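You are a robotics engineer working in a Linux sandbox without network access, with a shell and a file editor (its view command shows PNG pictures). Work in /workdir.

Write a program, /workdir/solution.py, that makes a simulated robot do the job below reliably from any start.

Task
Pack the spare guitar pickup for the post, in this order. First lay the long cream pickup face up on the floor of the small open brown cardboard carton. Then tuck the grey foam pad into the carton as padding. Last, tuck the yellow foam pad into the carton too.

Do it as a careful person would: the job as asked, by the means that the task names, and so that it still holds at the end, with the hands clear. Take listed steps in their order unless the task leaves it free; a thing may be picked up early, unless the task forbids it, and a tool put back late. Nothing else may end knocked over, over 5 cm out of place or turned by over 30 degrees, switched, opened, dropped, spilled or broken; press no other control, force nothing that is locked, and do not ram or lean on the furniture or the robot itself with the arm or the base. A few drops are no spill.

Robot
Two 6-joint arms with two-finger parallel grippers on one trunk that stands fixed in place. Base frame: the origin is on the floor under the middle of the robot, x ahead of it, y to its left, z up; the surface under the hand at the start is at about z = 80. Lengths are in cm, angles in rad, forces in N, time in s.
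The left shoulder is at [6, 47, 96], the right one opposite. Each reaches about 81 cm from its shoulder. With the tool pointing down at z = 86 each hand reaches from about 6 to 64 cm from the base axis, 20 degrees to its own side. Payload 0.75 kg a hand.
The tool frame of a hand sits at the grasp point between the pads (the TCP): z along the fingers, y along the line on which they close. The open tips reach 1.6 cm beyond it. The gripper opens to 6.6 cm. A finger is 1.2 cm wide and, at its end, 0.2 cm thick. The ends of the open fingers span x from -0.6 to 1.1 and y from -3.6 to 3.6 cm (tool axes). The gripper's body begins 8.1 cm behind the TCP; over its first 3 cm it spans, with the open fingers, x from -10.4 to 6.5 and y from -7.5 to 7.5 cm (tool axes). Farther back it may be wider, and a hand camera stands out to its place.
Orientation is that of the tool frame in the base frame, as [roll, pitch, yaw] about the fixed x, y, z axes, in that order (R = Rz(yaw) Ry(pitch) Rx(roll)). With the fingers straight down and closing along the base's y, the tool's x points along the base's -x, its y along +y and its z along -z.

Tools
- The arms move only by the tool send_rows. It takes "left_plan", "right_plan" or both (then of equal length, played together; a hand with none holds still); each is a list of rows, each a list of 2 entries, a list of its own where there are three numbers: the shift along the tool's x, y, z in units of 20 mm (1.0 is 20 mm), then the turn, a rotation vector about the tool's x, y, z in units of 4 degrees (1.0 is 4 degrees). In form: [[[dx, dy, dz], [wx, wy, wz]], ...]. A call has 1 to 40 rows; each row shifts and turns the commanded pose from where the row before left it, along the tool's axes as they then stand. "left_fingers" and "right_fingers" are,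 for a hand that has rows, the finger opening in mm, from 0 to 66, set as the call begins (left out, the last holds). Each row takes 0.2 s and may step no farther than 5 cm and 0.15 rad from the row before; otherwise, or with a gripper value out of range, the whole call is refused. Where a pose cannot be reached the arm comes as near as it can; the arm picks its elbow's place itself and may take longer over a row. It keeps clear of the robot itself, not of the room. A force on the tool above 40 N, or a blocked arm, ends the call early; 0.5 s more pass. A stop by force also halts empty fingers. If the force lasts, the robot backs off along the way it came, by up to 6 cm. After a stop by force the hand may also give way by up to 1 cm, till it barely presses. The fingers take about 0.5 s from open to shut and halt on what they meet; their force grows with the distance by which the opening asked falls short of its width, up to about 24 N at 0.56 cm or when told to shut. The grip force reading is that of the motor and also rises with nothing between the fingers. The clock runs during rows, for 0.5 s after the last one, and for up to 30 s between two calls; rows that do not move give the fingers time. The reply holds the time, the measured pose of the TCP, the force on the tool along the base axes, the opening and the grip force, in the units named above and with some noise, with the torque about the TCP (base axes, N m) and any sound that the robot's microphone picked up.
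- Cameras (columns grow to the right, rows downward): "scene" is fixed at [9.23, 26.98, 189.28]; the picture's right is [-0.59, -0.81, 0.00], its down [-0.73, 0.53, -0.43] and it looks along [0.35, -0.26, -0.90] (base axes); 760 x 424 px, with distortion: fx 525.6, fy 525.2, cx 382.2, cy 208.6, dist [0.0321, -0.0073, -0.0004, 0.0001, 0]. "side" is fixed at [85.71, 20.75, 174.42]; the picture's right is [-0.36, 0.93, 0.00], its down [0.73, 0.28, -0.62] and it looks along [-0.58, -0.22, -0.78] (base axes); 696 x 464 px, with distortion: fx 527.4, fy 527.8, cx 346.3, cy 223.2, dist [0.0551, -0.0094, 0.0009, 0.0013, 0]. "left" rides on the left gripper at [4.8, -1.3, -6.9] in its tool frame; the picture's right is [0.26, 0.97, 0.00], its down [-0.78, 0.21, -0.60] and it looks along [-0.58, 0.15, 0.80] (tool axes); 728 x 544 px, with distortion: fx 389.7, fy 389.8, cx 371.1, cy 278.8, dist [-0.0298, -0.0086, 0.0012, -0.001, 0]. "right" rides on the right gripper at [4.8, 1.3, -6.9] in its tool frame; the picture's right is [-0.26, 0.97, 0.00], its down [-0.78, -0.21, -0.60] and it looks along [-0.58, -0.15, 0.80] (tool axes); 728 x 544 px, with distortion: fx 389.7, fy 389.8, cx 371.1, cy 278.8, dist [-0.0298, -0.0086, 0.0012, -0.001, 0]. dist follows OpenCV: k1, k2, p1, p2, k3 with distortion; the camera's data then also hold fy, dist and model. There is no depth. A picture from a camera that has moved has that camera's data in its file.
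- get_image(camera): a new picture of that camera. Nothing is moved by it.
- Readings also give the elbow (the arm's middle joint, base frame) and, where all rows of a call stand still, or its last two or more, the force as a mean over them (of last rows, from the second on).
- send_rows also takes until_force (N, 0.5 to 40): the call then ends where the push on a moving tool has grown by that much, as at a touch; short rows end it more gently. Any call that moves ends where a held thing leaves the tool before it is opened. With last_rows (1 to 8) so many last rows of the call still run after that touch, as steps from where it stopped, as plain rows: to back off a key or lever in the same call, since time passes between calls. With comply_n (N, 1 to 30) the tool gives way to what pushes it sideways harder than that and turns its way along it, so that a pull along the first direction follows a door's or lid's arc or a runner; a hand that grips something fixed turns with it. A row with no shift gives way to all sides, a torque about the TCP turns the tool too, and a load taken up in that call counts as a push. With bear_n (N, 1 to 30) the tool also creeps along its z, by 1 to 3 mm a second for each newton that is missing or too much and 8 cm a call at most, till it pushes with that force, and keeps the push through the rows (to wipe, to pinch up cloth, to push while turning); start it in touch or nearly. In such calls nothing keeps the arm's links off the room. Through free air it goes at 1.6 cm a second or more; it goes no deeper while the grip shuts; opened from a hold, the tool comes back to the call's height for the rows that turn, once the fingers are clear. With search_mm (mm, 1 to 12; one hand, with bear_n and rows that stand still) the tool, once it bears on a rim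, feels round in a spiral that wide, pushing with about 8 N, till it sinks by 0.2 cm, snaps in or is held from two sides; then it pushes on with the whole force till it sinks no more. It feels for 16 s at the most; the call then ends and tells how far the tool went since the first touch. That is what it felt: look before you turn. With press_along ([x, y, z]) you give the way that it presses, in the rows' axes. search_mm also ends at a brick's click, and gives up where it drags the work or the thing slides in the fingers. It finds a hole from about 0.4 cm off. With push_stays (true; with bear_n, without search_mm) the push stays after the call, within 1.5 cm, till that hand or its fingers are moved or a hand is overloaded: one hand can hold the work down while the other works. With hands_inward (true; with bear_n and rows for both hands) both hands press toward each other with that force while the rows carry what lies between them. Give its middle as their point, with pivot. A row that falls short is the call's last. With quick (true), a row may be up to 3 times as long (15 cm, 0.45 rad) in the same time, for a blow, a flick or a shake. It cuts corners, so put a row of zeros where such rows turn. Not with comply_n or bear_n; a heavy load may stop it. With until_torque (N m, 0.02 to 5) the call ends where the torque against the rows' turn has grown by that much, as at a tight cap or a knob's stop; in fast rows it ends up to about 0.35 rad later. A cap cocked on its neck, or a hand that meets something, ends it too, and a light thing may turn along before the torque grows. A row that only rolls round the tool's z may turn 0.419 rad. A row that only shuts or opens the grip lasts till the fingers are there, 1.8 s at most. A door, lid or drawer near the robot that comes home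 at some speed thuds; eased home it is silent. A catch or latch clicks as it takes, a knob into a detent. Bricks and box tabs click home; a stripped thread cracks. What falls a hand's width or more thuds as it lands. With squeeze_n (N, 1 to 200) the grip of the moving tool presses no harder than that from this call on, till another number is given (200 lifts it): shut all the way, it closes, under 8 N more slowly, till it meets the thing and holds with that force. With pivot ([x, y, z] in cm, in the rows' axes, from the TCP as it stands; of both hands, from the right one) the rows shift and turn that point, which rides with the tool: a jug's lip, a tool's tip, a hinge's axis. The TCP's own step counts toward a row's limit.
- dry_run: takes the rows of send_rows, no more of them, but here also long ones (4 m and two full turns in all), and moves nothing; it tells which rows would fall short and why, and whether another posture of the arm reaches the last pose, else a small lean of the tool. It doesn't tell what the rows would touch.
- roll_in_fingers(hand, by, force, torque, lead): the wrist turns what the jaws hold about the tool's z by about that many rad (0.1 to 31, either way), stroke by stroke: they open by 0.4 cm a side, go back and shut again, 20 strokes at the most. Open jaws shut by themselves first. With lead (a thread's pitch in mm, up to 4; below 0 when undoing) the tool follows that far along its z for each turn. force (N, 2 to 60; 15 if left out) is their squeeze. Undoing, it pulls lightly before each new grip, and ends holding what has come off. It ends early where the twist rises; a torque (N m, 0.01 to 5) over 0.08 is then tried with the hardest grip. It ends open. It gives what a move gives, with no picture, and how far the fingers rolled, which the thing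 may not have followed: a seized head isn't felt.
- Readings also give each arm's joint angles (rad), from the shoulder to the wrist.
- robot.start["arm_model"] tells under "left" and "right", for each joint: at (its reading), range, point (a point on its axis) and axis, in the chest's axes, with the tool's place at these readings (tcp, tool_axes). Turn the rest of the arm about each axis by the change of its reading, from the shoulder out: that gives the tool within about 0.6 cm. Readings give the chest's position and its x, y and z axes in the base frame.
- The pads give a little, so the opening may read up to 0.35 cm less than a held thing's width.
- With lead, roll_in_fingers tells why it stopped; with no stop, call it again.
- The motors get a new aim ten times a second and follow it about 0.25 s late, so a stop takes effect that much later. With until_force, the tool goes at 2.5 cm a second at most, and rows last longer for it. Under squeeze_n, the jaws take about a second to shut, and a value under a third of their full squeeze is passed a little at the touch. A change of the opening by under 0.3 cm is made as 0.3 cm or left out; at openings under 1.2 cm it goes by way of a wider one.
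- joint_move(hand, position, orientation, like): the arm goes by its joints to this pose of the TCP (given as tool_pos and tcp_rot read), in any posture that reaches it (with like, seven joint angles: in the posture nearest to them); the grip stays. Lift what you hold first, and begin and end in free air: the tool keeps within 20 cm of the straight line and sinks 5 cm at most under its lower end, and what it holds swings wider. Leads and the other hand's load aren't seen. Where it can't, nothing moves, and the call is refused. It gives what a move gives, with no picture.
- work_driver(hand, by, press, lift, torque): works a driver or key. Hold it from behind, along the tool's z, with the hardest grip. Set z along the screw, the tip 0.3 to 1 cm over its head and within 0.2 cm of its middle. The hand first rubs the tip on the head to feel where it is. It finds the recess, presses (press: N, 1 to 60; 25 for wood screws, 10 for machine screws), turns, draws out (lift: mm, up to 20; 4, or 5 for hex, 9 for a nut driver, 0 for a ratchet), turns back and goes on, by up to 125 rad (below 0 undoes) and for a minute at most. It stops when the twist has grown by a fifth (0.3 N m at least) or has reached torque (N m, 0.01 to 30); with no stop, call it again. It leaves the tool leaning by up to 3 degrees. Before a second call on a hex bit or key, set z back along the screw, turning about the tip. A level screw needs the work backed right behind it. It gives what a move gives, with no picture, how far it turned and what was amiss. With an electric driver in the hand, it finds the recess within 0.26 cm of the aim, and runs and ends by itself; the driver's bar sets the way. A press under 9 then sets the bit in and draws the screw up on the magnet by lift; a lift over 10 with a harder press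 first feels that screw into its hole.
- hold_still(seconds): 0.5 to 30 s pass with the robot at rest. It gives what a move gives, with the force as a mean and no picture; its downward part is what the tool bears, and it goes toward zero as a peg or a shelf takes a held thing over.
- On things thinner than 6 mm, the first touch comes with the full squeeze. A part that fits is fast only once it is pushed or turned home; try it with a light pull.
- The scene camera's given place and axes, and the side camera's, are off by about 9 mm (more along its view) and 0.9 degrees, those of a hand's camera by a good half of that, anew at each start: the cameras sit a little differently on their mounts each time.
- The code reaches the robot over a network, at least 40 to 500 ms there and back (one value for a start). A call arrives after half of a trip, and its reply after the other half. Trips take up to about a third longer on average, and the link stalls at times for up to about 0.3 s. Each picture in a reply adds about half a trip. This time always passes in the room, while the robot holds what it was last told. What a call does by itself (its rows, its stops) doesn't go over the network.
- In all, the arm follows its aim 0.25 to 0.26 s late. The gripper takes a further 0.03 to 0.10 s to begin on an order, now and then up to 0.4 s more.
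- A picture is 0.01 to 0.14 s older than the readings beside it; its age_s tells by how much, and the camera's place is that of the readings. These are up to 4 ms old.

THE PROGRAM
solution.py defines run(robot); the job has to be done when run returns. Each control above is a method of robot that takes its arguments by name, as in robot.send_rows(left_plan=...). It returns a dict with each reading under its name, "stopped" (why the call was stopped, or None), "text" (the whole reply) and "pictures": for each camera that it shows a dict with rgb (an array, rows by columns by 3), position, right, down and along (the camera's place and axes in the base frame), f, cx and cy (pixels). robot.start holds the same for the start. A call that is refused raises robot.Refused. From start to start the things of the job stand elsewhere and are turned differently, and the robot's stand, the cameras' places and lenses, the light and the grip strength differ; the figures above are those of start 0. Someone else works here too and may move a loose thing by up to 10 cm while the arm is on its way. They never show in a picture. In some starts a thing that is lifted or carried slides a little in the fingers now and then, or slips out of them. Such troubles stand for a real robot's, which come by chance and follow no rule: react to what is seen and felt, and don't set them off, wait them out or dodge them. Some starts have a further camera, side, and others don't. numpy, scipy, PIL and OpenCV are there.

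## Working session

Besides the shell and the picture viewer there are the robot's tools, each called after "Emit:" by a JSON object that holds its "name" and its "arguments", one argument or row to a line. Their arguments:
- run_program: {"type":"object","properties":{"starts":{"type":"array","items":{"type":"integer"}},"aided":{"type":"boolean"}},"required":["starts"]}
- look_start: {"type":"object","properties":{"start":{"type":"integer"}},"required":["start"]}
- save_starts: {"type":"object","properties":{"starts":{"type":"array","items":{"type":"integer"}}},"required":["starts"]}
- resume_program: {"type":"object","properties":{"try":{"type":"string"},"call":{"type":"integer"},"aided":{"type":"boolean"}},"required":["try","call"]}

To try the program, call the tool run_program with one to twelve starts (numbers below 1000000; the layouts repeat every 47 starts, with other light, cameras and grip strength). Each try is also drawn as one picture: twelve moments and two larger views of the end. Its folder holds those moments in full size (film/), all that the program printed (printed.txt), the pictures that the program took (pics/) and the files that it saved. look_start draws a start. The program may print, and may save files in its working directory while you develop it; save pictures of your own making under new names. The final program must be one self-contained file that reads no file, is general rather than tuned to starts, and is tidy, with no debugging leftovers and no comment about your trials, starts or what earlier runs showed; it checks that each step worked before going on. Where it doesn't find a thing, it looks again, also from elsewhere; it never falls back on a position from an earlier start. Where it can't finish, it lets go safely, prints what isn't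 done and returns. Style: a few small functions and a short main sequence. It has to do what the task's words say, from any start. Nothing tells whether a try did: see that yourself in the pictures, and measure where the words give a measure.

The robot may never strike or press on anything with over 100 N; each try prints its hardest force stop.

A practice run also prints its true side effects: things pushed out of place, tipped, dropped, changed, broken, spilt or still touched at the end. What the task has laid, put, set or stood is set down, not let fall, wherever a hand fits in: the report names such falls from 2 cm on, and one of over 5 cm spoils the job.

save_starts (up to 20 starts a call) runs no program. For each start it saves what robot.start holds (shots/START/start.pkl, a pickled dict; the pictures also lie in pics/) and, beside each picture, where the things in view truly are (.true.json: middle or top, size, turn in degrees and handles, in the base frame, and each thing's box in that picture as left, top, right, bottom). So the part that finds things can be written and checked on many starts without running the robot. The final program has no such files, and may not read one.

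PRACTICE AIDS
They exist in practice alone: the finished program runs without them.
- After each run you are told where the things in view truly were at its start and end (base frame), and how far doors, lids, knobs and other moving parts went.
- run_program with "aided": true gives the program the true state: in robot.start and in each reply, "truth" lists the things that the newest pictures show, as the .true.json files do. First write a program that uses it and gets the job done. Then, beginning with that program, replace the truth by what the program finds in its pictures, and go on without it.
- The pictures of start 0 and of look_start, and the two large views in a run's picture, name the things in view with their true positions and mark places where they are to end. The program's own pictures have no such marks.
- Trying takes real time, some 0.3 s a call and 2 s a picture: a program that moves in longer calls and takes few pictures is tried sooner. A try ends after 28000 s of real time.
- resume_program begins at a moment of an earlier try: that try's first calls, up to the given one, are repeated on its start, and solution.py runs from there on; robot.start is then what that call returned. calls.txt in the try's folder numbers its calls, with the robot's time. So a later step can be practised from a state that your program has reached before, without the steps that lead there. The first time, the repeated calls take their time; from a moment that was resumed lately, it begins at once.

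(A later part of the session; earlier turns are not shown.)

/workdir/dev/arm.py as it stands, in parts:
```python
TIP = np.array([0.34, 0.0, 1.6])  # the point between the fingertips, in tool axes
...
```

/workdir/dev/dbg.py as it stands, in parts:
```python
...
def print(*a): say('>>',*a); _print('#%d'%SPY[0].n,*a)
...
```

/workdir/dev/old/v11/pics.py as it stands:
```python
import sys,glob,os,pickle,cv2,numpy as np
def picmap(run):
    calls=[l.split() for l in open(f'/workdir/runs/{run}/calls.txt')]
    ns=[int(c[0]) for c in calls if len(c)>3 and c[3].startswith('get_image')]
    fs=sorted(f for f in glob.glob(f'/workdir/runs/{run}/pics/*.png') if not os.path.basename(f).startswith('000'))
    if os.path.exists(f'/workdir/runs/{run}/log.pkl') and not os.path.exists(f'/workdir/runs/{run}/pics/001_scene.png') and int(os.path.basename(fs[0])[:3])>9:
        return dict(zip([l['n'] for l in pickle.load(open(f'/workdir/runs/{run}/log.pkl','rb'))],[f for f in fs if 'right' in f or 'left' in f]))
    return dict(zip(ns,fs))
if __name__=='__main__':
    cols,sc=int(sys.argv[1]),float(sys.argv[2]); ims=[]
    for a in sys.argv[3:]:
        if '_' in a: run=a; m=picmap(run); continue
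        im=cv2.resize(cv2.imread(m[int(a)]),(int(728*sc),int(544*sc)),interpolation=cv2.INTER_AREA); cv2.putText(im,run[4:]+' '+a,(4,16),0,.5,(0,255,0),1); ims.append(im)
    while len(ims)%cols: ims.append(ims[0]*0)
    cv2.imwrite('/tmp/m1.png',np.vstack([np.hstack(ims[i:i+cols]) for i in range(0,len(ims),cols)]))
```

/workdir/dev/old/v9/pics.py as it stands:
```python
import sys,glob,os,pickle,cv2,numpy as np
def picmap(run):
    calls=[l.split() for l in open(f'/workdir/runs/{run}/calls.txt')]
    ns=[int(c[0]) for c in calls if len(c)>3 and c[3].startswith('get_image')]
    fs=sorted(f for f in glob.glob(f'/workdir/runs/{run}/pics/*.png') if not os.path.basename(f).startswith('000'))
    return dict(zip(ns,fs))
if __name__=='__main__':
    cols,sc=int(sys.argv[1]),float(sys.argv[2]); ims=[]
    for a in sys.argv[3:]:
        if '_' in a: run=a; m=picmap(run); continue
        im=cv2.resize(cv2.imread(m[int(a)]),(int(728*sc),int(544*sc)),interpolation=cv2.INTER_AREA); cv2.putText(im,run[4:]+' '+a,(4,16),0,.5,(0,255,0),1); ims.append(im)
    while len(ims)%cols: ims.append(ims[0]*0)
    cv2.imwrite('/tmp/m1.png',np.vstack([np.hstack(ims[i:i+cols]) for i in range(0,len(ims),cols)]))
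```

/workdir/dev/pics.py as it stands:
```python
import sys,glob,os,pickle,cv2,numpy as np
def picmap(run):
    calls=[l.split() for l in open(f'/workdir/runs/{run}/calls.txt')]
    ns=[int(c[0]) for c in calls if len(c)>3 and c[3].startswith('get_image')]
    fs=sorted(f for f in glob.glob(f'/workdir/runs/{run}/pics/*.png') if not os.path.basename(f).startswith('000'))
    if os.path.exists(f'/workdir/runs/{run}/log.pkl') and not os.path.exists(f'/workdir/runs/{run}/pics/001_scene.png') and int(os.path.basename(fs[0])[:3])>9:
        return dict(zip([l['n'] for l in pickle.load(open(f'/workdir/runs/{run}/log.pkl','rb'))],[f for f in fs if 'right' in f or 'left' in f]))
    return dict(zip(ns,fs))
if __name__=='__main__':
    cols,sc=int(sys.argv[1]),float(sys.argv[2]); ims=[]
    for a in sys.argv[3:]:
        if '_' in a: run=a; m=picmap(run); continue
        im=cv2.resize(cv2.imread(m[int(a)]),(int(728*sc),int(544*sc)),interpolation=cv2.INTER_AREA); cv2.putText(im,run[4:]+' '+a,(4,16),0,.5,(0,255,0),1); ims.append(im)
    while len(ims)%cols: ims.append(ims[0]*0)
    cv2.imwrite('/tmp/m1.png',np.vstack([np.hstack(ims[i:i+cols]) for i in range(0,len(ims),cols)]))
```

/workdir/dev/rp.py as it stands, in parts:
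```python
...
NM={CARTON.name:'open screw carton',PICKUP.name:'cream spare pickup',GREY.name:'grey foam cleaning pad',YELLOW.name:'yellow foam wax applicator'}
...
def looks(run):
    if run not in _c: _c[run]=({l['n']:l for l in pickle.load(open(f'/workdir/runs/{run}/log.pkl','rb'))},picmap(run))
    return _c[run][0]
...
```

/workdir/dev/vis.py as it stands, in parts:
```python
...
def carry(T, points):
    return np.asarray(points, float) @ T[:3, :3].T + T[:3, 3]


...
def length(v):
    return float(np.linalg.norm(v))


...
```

Emit:
{"name": "run_program", "arguments": {
  "starts": [11,6,13],
  "aided": true
}}

```text
start 11: the program ran to its end; ended at 485 s after 261 calls; force stops 0; side effects: screw box was pushed out of place; screw box is still touched; picture: runs/025_start11/film.png
truly, at the start (base frame, cm): cream spare pickup middle [34.3, -38.8, 80.7], turned 117.0 degrees; screw box top [48.2, -10.4, 80.4], turned -62.0 degrees; grey foam cleaning pad middle [36.7, 0.6, 81.4]; open screw carton middle [48.2, -10.4, 81.8], turned -62.0 degrees; yellow foam wax applicator middle [44.1, -40.4, 81.4]; first tuning peg middle [59.8, 28.5, 83.3], turned to 0.0 degrees (shut 0.0, open 360.0); cork-faced neck rest middle [65.0, 40.0, 81.8], turned -90.0 degrees; second tuning peg middle [59.8, 25.1, 83.3], turned to 0.0 degrees (shut 0.0, open 360.0); third tuning peg middle [59.8, 21.7, 83.3], turned to 0.0 degrees (shut 0.0, open 360.0); rubber stamp middle [55.0, -56.0, 83.9], turned -90.0 degrees; maple finish sample middle [62.0, -38.0, 80.6], turned -86.0 degrees; sixth tuning peg middle [70.2, 21.7, 83.3], turned to -0.0 degrees (shut 0.0, open 360.0); white index card middle [58.0, -24.0, 80.0], turned -90.0 degrees
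truly, at the end (base frame, cm): cream spare pickup middle [24.6, -50.8, 98.0], turned -151.0 degrees; screw box top [22.8, -50.0, 97.4], turned -152.0 degrees; grey foam cleaning pad middle [36.7, 0.6, 81.4]; open screw carton middle [23.0, -50.0, 98.8], turned -152.0 degrees; yellow foam wax applicator middle [44.1, -40.4, 81.4]; rubber stamp middle [55.0, -56.0, 83.9], turned -90.0 degrees; ink pad lid middle [53.5, -66.5, 81.4], turned to -0.0 degrees (shut 0.0, open 115.0); black ink pad middle [53.7, -66.5, 80.6], turned -90.0 degrees; maple finish sample middle [62.0, -38.0, 80.6], turned -86.0 degrees
truly, parts that move: first tuning peg turns from 0 (shut) to 360 (open) degrees: 0 at the start, 0 to 0 on the way, 0 at the end; second tuning peg turns from 0 (shut) to 360 (open) degrees: 0 at the start, 0 to 0 on the way, 0 at the end; third tuning peg turns from 0 (shut) to 360 (open) degrees: 0 at the start, 0 to 0 on the way, 0 at the end; sixth tuning peg turns from 0 (shut) to 360 (open) degrees: -0 at the start, -0 to -0 on the way, -0 at the end; ink pad lid turns from 0 (shut) to 115 (open) degrees: -0 at the start, -0 to -0 on the way, -0 at the end; control plate tone knob turns from 0 (shut) to 300 (open) degrees: 0 at the start, 0 to 0 on the way, 0 at the end; control plate volume knob turns from 0 (shut) to 300 (open) degrees: 0 at the start, 0 to 0 on the way, 0 at the end; third string post turns from 0 (shut) to 360 (open) degrees: 0 at the start, 0 to 0 on the way, 0 at the end
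#26 DROP pickup  carton [ 48.3 -10.4] 117 z81.8 | pick [-0.55  4.66] z80.7 yaw-1 top81.5 0
#26 Trying again: fake
#41 DRAG 2.9  carton [ 48.8 -10.2] 117 z81.8 | pick [-0.21  7.74] z80.7 yaw-1 top81.5 0
#61 DROP pickup  carton [49.7 -9.7] 116 z81.8 | pick [ 0.92 -2.23] z81.1 yaw-1 top81.9 0
#61 Trying again: fake
#76 DRAG 1.2  carton [50.4 -9.3] 117 z86.6 | pick [ 0.84 -1.21] z85.9 yaw-0 top86.7 1
#78 Trying again: the pickup is not where it was
#81 Trying again: the carton is not where it was
#90 Trying again: the carton is not where it was
#99 Trying again: the carton is not where it was
#108 Trying again: the carton is not where it was
#123 Trying again: the carton is not where it was
#150 Trying again: the carton is not where it was
#177 Trying again: the carton is not where it was
#186 Trying again: the carton is not where it was
#213 Trying again: the carton is not where it was
#238 Trying again: the carton is nowhere to be seen
#261 Trying again: the carton is nowhere to be seen
#261 Not done, still to go into the carton: pickup, grey pad, yellow pad
end t485 right TRUTH carton [ 23. -50.] 28 z98.8 | pick [ 1.04 -1.46] z98.0 yaw1 top99.3 8

start 6: the program ran to its end; ended at 685 s after 459 calls; force stops 0; side effects: screw box was pushed out of place; picture: runs/025_start6/film.png
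truly, at the start (base frame, cm): cream spare pickup middle [40.4, -10.0, 80.7], turned -86.0 degrees; screw box top [51.1, 13.2, 80.4], turned 44.0 degrees; grey foam cleaning pad middle [47.9, 29.7, 81.4]; open screw carton middle [51.1, 13.2, 81.8], turned 44.0 degrees; yellow foam wax applicator middle [48.0, -11.6, 81.4]; nine volt battery middle [36.5, 18.9, 80.8], turned -90.0 degrees; third tuning peg middle [64.8, 26.7, 83.3], turned to 0.0 degrees (shut 0.0, open 360.0); second tuning peg middle [64.8, 30.1, 83.3], turned to 0.0 degrees (shut 0.0, open 360.0); third string post middle [67.9, 26.7, 85.7], turned to 0.0 degrees (shut 0.0, open 360.0); first tuning peg middle [64.8, 33.5, 83.3], turned to 0.0 degrees (shut 0.0, open 360.0); second string post middle [67.9, 30.1, 85.7], turned to 0.0 degrees (shut 0.0, open 360.0); first string post middle [67.9, 33.5, 85.7], turned to 0.0 degrees (shut 0.0, open 360.0); sixth string post middle [72.1, 26.7, 85.7], turned to -0.0 degrees (shut 0.0, open 360.0); black test probe middle [69.5, 13.0, 80.6], turned -90.0 degrees; fifth string post middle [72.1, 30.1, 85.7], turned to -0.0 degrees (shut 0.0, open 360.0); fourth string post middle [72.1, 33.5, 85.7], turned to -0.0 degrees (shut 0.0, open 360.0)
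truly, at the end (base frame, cm): cream spare pickup middle [55.0, 9.8, 81.1], turned 38.0 degrees; screw box top [57.2, 8.7, 80.4], turned 39.0 degrees; grey foam cleaning pad middle [56.2, 6.6, 81.8]; open screw carton middle [57.2, 8.7, 81.8], turned 39.0 degrees; yellow foam wax applicator middle [60.2, 10.0, 81.8]; nine volt battery middle [36.5, 18.9, 80.8], turned -90.0 degrees; rubber stamp middle [60.0, -51.0, 83.9], turned -90.0 degrees; ink pad lid middle [58.5, -61.5, 81.4], turned to -0.0 degrees (shut 0.0, open 115.0); black ink pad middle [58.7, -61.5, 80.6], turned -90.0 degrees
truly, parts that move: third tuning peg turns from 0 (shut) to 360 (open) degrees: 0 at the start, 0 to 0 on the way, 0 at the end; second tuning peg turns from 0 (shut) to 360 (open) degrees: 0 at the start, 0 to 0 on the way, 0 at the end; third string post turns from 0 (shut) to 360 (open) degrees: 0 at the start, 0 to 0 on the way, 0 at the end; first tuning peg turns from 0 (shut) to 360 (open) degrees: 0 at the start, 0 to 0 on the way, 0 at the end; second string post turns from 0 (shut) to 360 (open) degrees: 0 at the start, 0 to 0 on the way, 0 at the end; first string post turns from 0 (shut) to 360 (open) degrees: 0 at the start, 0 to 0 on the way, 0 at the end; sixth string post turns from 0 (shut) to 360 (open) degrees: -0 at the start, -0 to -0 on the way, -0 at the end; fifth string post turns from 0 (shut) to 360 (open) degrees: -0 at the start, -0 to -0 on the way, -0 at the end
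#46 DROP pickup  carton [52.  12.6] 49 z81.8 | pick [-1.23  5.69] z80.7 yaw-3 top81.5 0
#46 Trying again: fake
#61 DRAG 2.0  carton [52.2 12.4] 49 z81.8 | pick [-0.94  7.79] z80.7 yaw-3 top81.5 0
#72 Trying again: the left arm stopped: stopped in row 4 (left hand): the held thing left the tool; the commanded pose is now the measured one
#91 DRAG 1.6  carton [55.5  9.3] 45 z81.8 | pick [ 0.42 10.18] z80.7 yaw-14 top81.5 0
#149 DROP grey pad  carton [55.4  9.3] 44 z81.8 | pick [-0.89  2.11] z81.1 yaw-0 top81.9 0 | grey [0.82 5.88] z81.4 yaw0 top82.8 
#149 Trying again: fake
#164 DRAG 2.6  carton [55.4  9.3] 44 z81.8 | pick [-0.89  2.11] z81.1 yaw-0 top81.9 0 | grey [0.82 5.88] z81.4 yaw1 top82.8 
#176 DRAG 2.6  carton [55.4  9.3] 44 z81.8 | pick [-0.89  2.11] z81.1 yaw-0 top81.9 0 | grey [1.1  5.75] z81.4 yaw-2 top82.8 
#188 Trying again: the grey pad is not in the fingers
#197 Trying again: the grey pad is not where it was
#206 Trying again: the grey pad is not where it was
#221 DRAG 4.1  carton [55.8  9.5] 39 z81.8 | pick [-1.1  2.3] z81.1 yaw0 top81.9 0 | grey [0.09 6.62] z81.4 yaw2 top82.8 
#233 DRAG 3.1  carton [55.8  9.5] 39 z81.8 | pick [-1.1  2.3] z81.1 yaw0 top81.9 0 | grey [0.37 6.65] z81.4 yaw3 top82.8 
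#314 DROP yellow pad  carton [56.2  8.8] 38 z81.8 | pick [-1.14  2.28] z81.1 yaw0 top81.9 0 | grey [-1.96 -0.88] z81.8 yaw1 top83.2  | yell [-0.15  6.46] z81.4 yaw-11 top82.8 
#314 Trying again: fake
#329 DRAG 2.7  carton [56.5  8.4] 36 z81.8 | pick [-1.07  2.26] z81.1 yaw-0 top81.9 0 | grey [-2.01 -0.89] z81.8 yaw2 top83.2  | yell [0.09 6.24] z81.4 yaw3 top82.8 
#341 DRAG 3.3  carton [56.5  8.4] 36 z81.8 | pick [-1.07  2.26] z81.1 yaw-0 top81.9 0 | grey [-2.01 -0.89] z81.8 yaw2 top83.2  | yell [0.09 6.24] z81.4 yaw3 top82.8 
#353 Trying again: the yellow pad is not in the fingers
#368 DRAG 1.7  carton [56.5  8.9] 37 z81.8 | pick [-1.03  2.28] z81.1 yaw0 top81.9 0 | grey [-1.8 -0.9] z81.8 yaw3 top83.2  | yell [-0.06  7.56] z81.4 yaw5 top82.8 
#380 DRAG 1.5  carton [56.5  8.9] 37 z81.8 | pick [-1.03  2.28] z81.1 yaw0 top81.9 0 | grey [-1.8 -0.9] z81.8 yaw3 top83.2  | yell [0.1  7.44] z81.4 yaw2 top82.8 
#392 Trying again: the yellow pad is not between the fingers
end t685 left TRUTH carton [57.2  8.7] 39 z81.8 | pick [-1.02  2.24] z81.1 yaw-1 top81.9 0 | grey [-2.1 -1. ] z81.8 yaw6 top83.2  | yell [ 3.15 -0.88] z81.8 yaw2 top83.2

start 13: the program ran to its end; ended at 832 s after 612 calls; force stops 1, the hardest at 40 N; side effects: screw box was pushed out of place; screw box was dropped, not set down; picture: runs/025_start13/film.png
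truly, at the start (base frame, cm): cream spare pickup middle [35.5, -29.2, 80.7], turned 130.0 degrees; screw box top [45.7, -1.3, 80.4], turned 65.0 degrees; grey foam cleaning pad middle [47.9, 16.4, 81.4]; open screw carton middle [45.7, -1.3, 81.8], turned 65.0 degrees; yellow foam wax applicator middle [38.9, -20.2, 81.4]; nine volt battery middle [31.5, -0.8, 80.8], turned -90.0 degrees; third tuning peg middle [59.8, 26.7, 83.3], turned to 0.0 degrees (shut 0.0, open 360.0); third string post middle [62.9, 26.7, 85.7], turned to 0.0 degrees (shut 0.0, open 360.0); second tuning peg middle [59.8, 30.1, 83.3], turned to 0.0 degrees (shut 0.0, open 360.0); black test probe middle [64.5, 13.0, 80.6], turned -90.0 degrees; red test probe middle [64.5, 5.0, 80.6], turned -90.0 degrees; white index card middle [58.0, -19.0, 80.0], turned -90.0 degrees; second string post middle [62.9, 30.1, 85.7], turned to 0.0 degrees (shut 0.0, open 360.0); first tuning peg middle [59.8, 33.5, 83.3], turned to 0.0 degrees (shut 0.0, open 360.0); sixth string post middle [67.1, 26.7, 85.7], turned to -0.0 degrees (shut 0.0, open 360.0); first string post middle [62.9, 33.5, 85.7], turned to 0.0 degrees (shut 0.0, open 360.0)
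truly, at the end (base frame, cm): cream spare pickup middle [35.5, -7.6, 81.1], turned 178.0 degrees; screw box top [36.5, -9.9, 80.4], turned -2.0 degrees; grey foam cleaning pad middle [34.4, -11.0, 81.8]; open screw carton middle [36.5, -9.9, 81.8], turned -2.0 degrees; yellow foam wax applicator middle [39.7, -10.9, 81.9]; rubber stamp middle [55.0, -51.0, 83.9], turned -90.0 degrees; ink pad lid middle [53.5, -61.5, 81.4], turned to -0.0 degrees (shut 0.0, open 115.0); black ink pad middle [53.7, -61.5, 80.6], turned -90.0 degrees
truly, parts that move: third tuning peg turns from 0 (shut) to 360 (open) degrees: 0 at the start, 0 to 0 on the way, 0 at the end; third string post turns from 0 (shut) to 360 (open) degrees: 0 at the start, 0 to 0 on the way, 0 at the end; second tuning peg turns from 0 (shut) to 360 (open) degrees: 0 at the start, 0 to 0 on the way, 0 at the end; second string post turns from 0 (shut) to 360 (open) degrees: 0 at the start, 0 to 0 on the way, 0 at the end; first tuning peg turns from 0 (shut) to 360 (open) degrees: 0 at the start, 0 to 0 on the way, 0 at the end; sixth string post turns from 0 (shut) to 360 (open) degrees: -0 at the start, -0 to -0 on the way, -0 at the end; first string post turns from 0 (shut) to 360 (open) degrees: 0 at the start, 0 to 0 on the way, 0 at the end; ink pad lid turns from 0 (shut) to 115 (open) degrees: -0 at the start, -0 to -0 on the way, -0 at the end
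p82.8  | yell [  2.38 -10.56] z81.4 yaw-90 top82.8 
#340 DRAG 2.0  carton [36.7 -9.6] -1 z81.8 | pick [-1.04  2.28] z81.1 yaw0 top81.9 0 | grey [-0.92  6.79] z81.4 yaw-3 top82.8  | yell [  2.38 -10.56] z81.4 yaw-90 top82.8 
#391 DROP yellow pad  carton [36.6 -9.8] -1 z81.8 | pick [-1.04  2.28] z81.1 yaw0 top81.9 0 | grey [-2.29 -0.64] z81.8 yaw-0 top83.2  | yell [1.29 6.42] z81.4 yaw-1 top82.8 
#391 Trying again: fake
#406 DRAG 2.7  carton [36.6 -9.8] -1 z81.8 | pick [-1.04  2.28] z81.1 yaw0 top81.9 0 | grey [-2.29 -0.64] z81.8 yaw-0 top83.2  | yell [1.29 6.42] z81.4 yaw1 top82.8 
#418 DRAG 2.7  carton [36.6 -9.9] -2 z81.8 | pick [-1.08  2.26] z81.1 yaw-0 top81.9 0 | grey [-2.28 -0.68] z81.8 yaw-0 top83.2  | yell [0.97 6.54] z81.4 yaw1 top82.8 
#430 Trying again: the yellow pad is not in the fingers
#445 DRAG 1.8  carton [ 36.3 -10. ] -2 z81.8 | pick [-1.08  2.26] z81.1 yaw-1 top81.9 0 | grey [-2.17 -0.88] z81.8 yaw-0 top83.2  | yell [1.23 7.65] z81.4 yaw-8 top82.8 
#457 DRAG 1.6  carton [ 36.3 -10. ] -2 z81.8 | pick [-1.08  2.26] z81.1 yaw-1 top81.9 0 | grey [-2.17 -0.88] z81.8 yaw-0 top83.2  | yell [1.16 6.84] z81.4 yaw-12 top82.8 
#469 Trying again: the yellow pad is not between the fingers
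#486 DRAG 3.1  carton [36.4 -9.9] -0 z81.8 | pick [-1.   2.2] z81.1 yaw-1 top81.9 0 | grey [-2.1 -1. ] z81.8 yaw0 top83.2  | yell [0.9 6.1] z81.4 yaw0 top82.8 
#498 DRAG 3.1  carton [ 36.3 -10.2] -2 z81.8 | pick [-1.08  2.26] z81.1 yaw-0 top81.9 0 | grey [-2.17 -0.98] z81.8 yaw0 top83.2  | yell [0.98 6.24] z81.4 yaw3 top82.8 
#510 Trying again: the yellow pad is not in the fingers
#525 DRAG 1.7  carton [ 36.4 -10. ] -3 z81.8 | pick [-1.1   1.94] z81.1 yaw-1 top81.9 0 | grey [-1.95 -1.  ] z81.8 yaw-2 top83.2  | yell [0.87 6.35] z81.4 yaw2 top82.8 
#537 DRAG 2.9  carton [ 36.3 -10.1] -3 z81.8 | pick [-1.1   1.94] z81.1 yaw-1 top81.9 0 | grey [-1.85 -1.  ] z81.8 yaw-1 top83.2  | yell [1.17 6.27] z81.4 yaw2 top82.8 
#549 Trying again: the yellow pad is not in the fingers
#564 DRAG 1.7  carton [36.5 -9.9] -2 z81.8 | pick [-1.08  2.26] z81.1 yaw-1 top81.9 0 | grey [-1.96 -1.07] z81.8 yaw-6 top83.2  | yell [0.54 7.32] z81.4 yaw6 top82.8 
#576 DRAG 2.0  carton [36.5 -9.9] -2 z81.8 | pick [-1.08  2.26] z81.1 yaw-1 top81.9 0 | grey [-1.96 -1.07] z81.8 yaw-6 top83.2  | yell [0.84 7.53] z81.4 yaw4 top82.8 
end t832 right TRUTH carton [36.5 -9.9] -2 z81.8 | pick [-1.08  2.26] z81.1 yaw-0 top81.9 0 | grey [-2.06 -1.17] z81.8 yaw-3 top83.2  | yell [ 3.23 -0.89] z81.9 yaw0 top83.4
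```

```bash
cd /workdir/dev; python3 - <<'E'
from rp import *
p=None
for n,L in looks('025_start6').items():
    if 40<n<95:
        t=L['truth'][NM['pickup']]; c=L['truth'][NM['carton']]; s=(t['centre'],t['tilt'],t['yaw'],c['centre'],c['yaw'])
        if s!=p: print(n,*s,carry(L['at'],TIP))
        p=s
p=None
for n,L in looks('025_start13').items():
    if 20<n<340:
        t=L['truth'][NM['pickup']]; c=L['truth'][NM['carton']]; s=(c['centre'],c['yaw'])
        if p is None or length(np.array(s[0])-p[0])>.7: print(n,t['centre'],t['tilt'],*s,carry(L['at'],TIP)); p=s
E
grep ">>\|== drag" ../runs/025_start13/log.txt | cut -c1-130 | head -20
```

```text
46 [46.9, 15.4, 80.7] 0 46.0 [52.0, 12.6, 81.8] 49.0 [47.7  16.12 89.71]
61 [45.7, 16.8, 80.7] 0 46.0 [52.2, 12.4, 81.8] 49.0 [45.78 16.76 87.15]
69 [45.8, 16.7, 80.8] 0 46.0 [52.2, 12.4, 81.8] 49.0 [45.9  16.64 80.5 ]
71 [45.8, 16.8, 86.0] 0 46.0 [52.2, 12.4, 81.8] 49.0 [45.94 16.73 85.74]
75 [49.7, 13.4, 80.7] 0 21.0 [55.2, 9.8, 81.8] 43.0 [49.94 10.7  91.  ]
91 [48.6, 16.8, 80.7] 0 31.0 [55.5, 9.3, 81.8] 45.0 [49.72 14.66 86.75]
26 [40.7, 0.4, 80.7] 0 [45.7, -1.4, 81.8] 65.0 [41.11  0.38 89.1 ]
74 [46.5, -1.9, 85.2] 4 [46.3, -1.7, 85.9] 68.0 [46.62 -1.7  86.12]
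76 [46.3, -3.2, 87.3] 4 [46.1, -3.0, 88.0] 68.0 [46.44 -2.99 88.22]
79 [43.6, -5.6, 89.4] 5 [43.4, -5.3, 90.1] 68.0 [43.67 -5.32 90.36]
85 [40.8, -6.8, 98.4] 11 [40.8, -6.5, 99.0] 54.0 [41.08 -6.42 99.33]
88 [41.5, -2.9, 89.3] 16 [41.1, -3.0, 89.9] 139.0 [41.17 -2.69 90.34]
94 [41.1, -6.9, 98.0] 11 [41.0, -6.6, 98.7] 54.0 [41.28 -6.5  99.13]
97 [47.0, -14.0, 89.1] 17 [46.9, -13.7, 89.7] 50.0 [ 47.24 -13.64  90.2 ]
103 [41.4, -6.6, 98.3] 12 [41.0, -6.5, 99.0] 54.0 [41.35 -6.33 99.55]
106 [24.2, -50.2, 99.0] 14 [23.9, -50.0, 99.7] 31.0 [52.12  9.95 91.16]
112 [41.4, -6.8, 97.8] 12 [41.0, -6.7, 98.5] 55.0 [41.37 -6.46 99.18]
115 [24.1, -50.1, 98.9] 15 [23.7, -49.9, 99.7] 32.0 [ 34.48  24.83 100.16]
118 [34.2, -24.8, 98.1] 18 [33.8, -24.7, 98.8] 44.0 [ 34.27 -24.51  99.54]
121 [24.4, -50.4, 99.1] 15 [24.0, -50.2, 99.9] 31.0 [ 33.    41.65 100.23]
124 [32.1, -42.1, 97.7] 20 [31.8, -41.8, 98.5] 18.0 [ 32.3  -41.9   99.25]
127 [24.0, -50.3, 98.8] 16 [23.6, -50.1, 99.5] 31.0 [ 35.87   9.85 100.25]
130 [35.4, -10.1, 97.8] 19 [34.9, -10.1, 98.6] 58.0 [35.31 -9.68 99.41]
133 [49.4, -7.6, 87.1] 1 [48.9, -8.0, 87.8] 73.0 [48.99 -7.86 88.76]
139 [41.5, -6.8, 97.3] 14 [40.9, -6.9, 98.1] 55.0 [41.3  -6.5  99.03]
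142 [50.5, -17.7, 88.5] 18 [50.5, -18.3, 89.3] 135.0 [ 50.28 -17.85  90.36]
148 [41.7, -6.9, 97.4] 15 [41.1, -7.2, 98.2] 56.0 [41.46 -6.71 99.32]
151 [24.3, -50.3, 98.4] 17 [23.6, -50.3, 99.3] 33.0 [ 34.5   24.87 100.1 ]
154 [34.5, -24.6, 97.5] 21 [33.8, -24.7, 98.4] 45.0 [ 34.32 -24.36  99.49]
157 [24.5, -50.1, 98.5] 18 [23.7, -50.1, 99.4] 33.0 [33.14 41.61 99.94]
160 [32.3, -42.1, 97.3] 22 [31.6, -41.9, 98.3] 19.0 [ 32.31 -41.77  99.38]
163 [24.3, -50.4, 98.5] 19 [23.5, -50.4, 99.4] 33.0 [ 35.92   9.56 100.54]
166 [35.8, -10.1, 97.5] 22 [35.1, -10.5, 98.5] 59.0 [35.56 -9.8  99.67]
169 [44.4, -0.2, 87.7] 26 [44.9, -1.1, 88.6] 152.0 [44.18 -0.99 89.8 ]
175 [41.6, -6.5, 96.7] 17 [40.8, -7.1, 97.6] 57.0 [41.16 -6.44 98.99]
178 [50.3, 0.9, 84.9] 45 [51.3, 0.8, 86.6] 142.0 [50.08  0.41 87.52]
184 [40.6, -5.8, 97.0] 18 [40.9, -7.4, 98.0] 58.0 [41.33 -6.69 99.38]
187 [38.2, -8.7, 81.1] 0 [36.8, -9.6, 81.8] 0.0 [ 34.41  25.03 100.35]
#26 t42 >> Trying again: fake
#35 t52 == drag right pickup  
#61 t84 >> Trying again: fake
#68 t92 == drag right pickup  
#76 t100 >> Trying again: the pickup is not where it was
#79 t104 >> Trying again: the carton is not where it was
#88 t123 >> Trying again: the carton is not where it was
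#97 t142 >> Trying again: the carton is not where it was
#106 t161 >> Trying again: the carton is not where it was
#133 t217 >> Trying again: the carton is not where it was
#142 t236 >> Trying again: the carton is not where it was
#169 t292 >> Trying again: the carton is not where it was
#178 t313 >> Trying again: the carton is not where it was
#275 t454 >> Trying again: fake
#284 t464 == drag right grey pad  
#296 t476 == drag right grey pad  
#313 t495 >> Trying again: the right arm stopped: stopped in row 3 (right hand): the force on the tool passed its limit at 40 N (t
#322 t506 == drag right grey pad  
#334 t518 == drag right grey pad  
#391 t585 >> Trying again: fake
```

```bash
cd /workdir/dev; awk '{n=substr($1,2)+0} n>=66 && n<=75' ../runs/025_start6/log.txt | grep "^#" | cut -c1-220; grep -A4 "^#72 .*TEXT" ../runs/025_start6/log.txt; python3 pics.py 3 0.55 025_start6 69 71 75
```

```text
#66 t112    l to [45.88 16.68 80.59] err [ 0.02 -0.06  0.01] rot 0.4 tilt 4 F [ 3. -3.  5.] o 3.4 0.0
#67 t112    fit rec pickup [45.85 16.69 80.08] yaw 40 tilt 0.8 e1.00 s1.00 seen1.00 col0.98
#69 t114    hold pickup [-0.01 -0.    0.07] [-0. -1. -1.] e1.00 s1.00 col0.95 in_hand [0.38 0.   2.11] true [0.36 0.11 1.3 ] 0
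#70 t117    l to [45.9  16.64 86.  ] err [ 0.03  0.09 -0.26] rot 0.4 tilt 4 F [ -1.  -1. -10.] o 1.72 15.8
#71 t117    hold pickup [-0.   -0.    0.07] [-0. -1. -1.] e1.00 s1.00 col0.92 in_hand [0.38 0.   2.11] true [0.38 0.15 1.34] 0
#71 t117 == put_in pickup 
#72 t120 TEXT clock: 120.0
#72 t120    l to [53.28 10.34 87.09] err [-0.55  0.7  -0.44] rot 1.2 tilt 10 F [ 15. -13.   3.] o 1.49 0.1
#72 t120 >> Trying again: the left arm stopped: stopped in row 4 (left hand): the held thing left the tool; the commanded pose is now the measured one
#72 t120 == recover
#73 t122    l to [52.72 11.04 88.  ] err [ 0.09 -0.14  0.53] rot 0.8 tilt 9 F [-1.  0. -8.] o 1.49 0.0
#73 t122 == survey pickup
#74 t124    l to [49.82 10.5  90.84] err [0.12 0.2  0.17] rot 0.3 tilt 6 F [10. -8. -5.] o 6.59 0.2
#75 t124    fit rec carton [55.31  9.46 79.98] yaw 38 tilt 0.2 e1.00 s1.00 seen0.76 col0.97
#72 t120 TEXT clock: 120.0
left_tool_pos: [52.72, 11.31, 88.26]
left_tcp_rot: [-3.035, 0.139, -2.368]
left_ft_force: [15.1, -12.8, 2.9]
left_ft_torque: [0.24, 0.37, 0.03]
```

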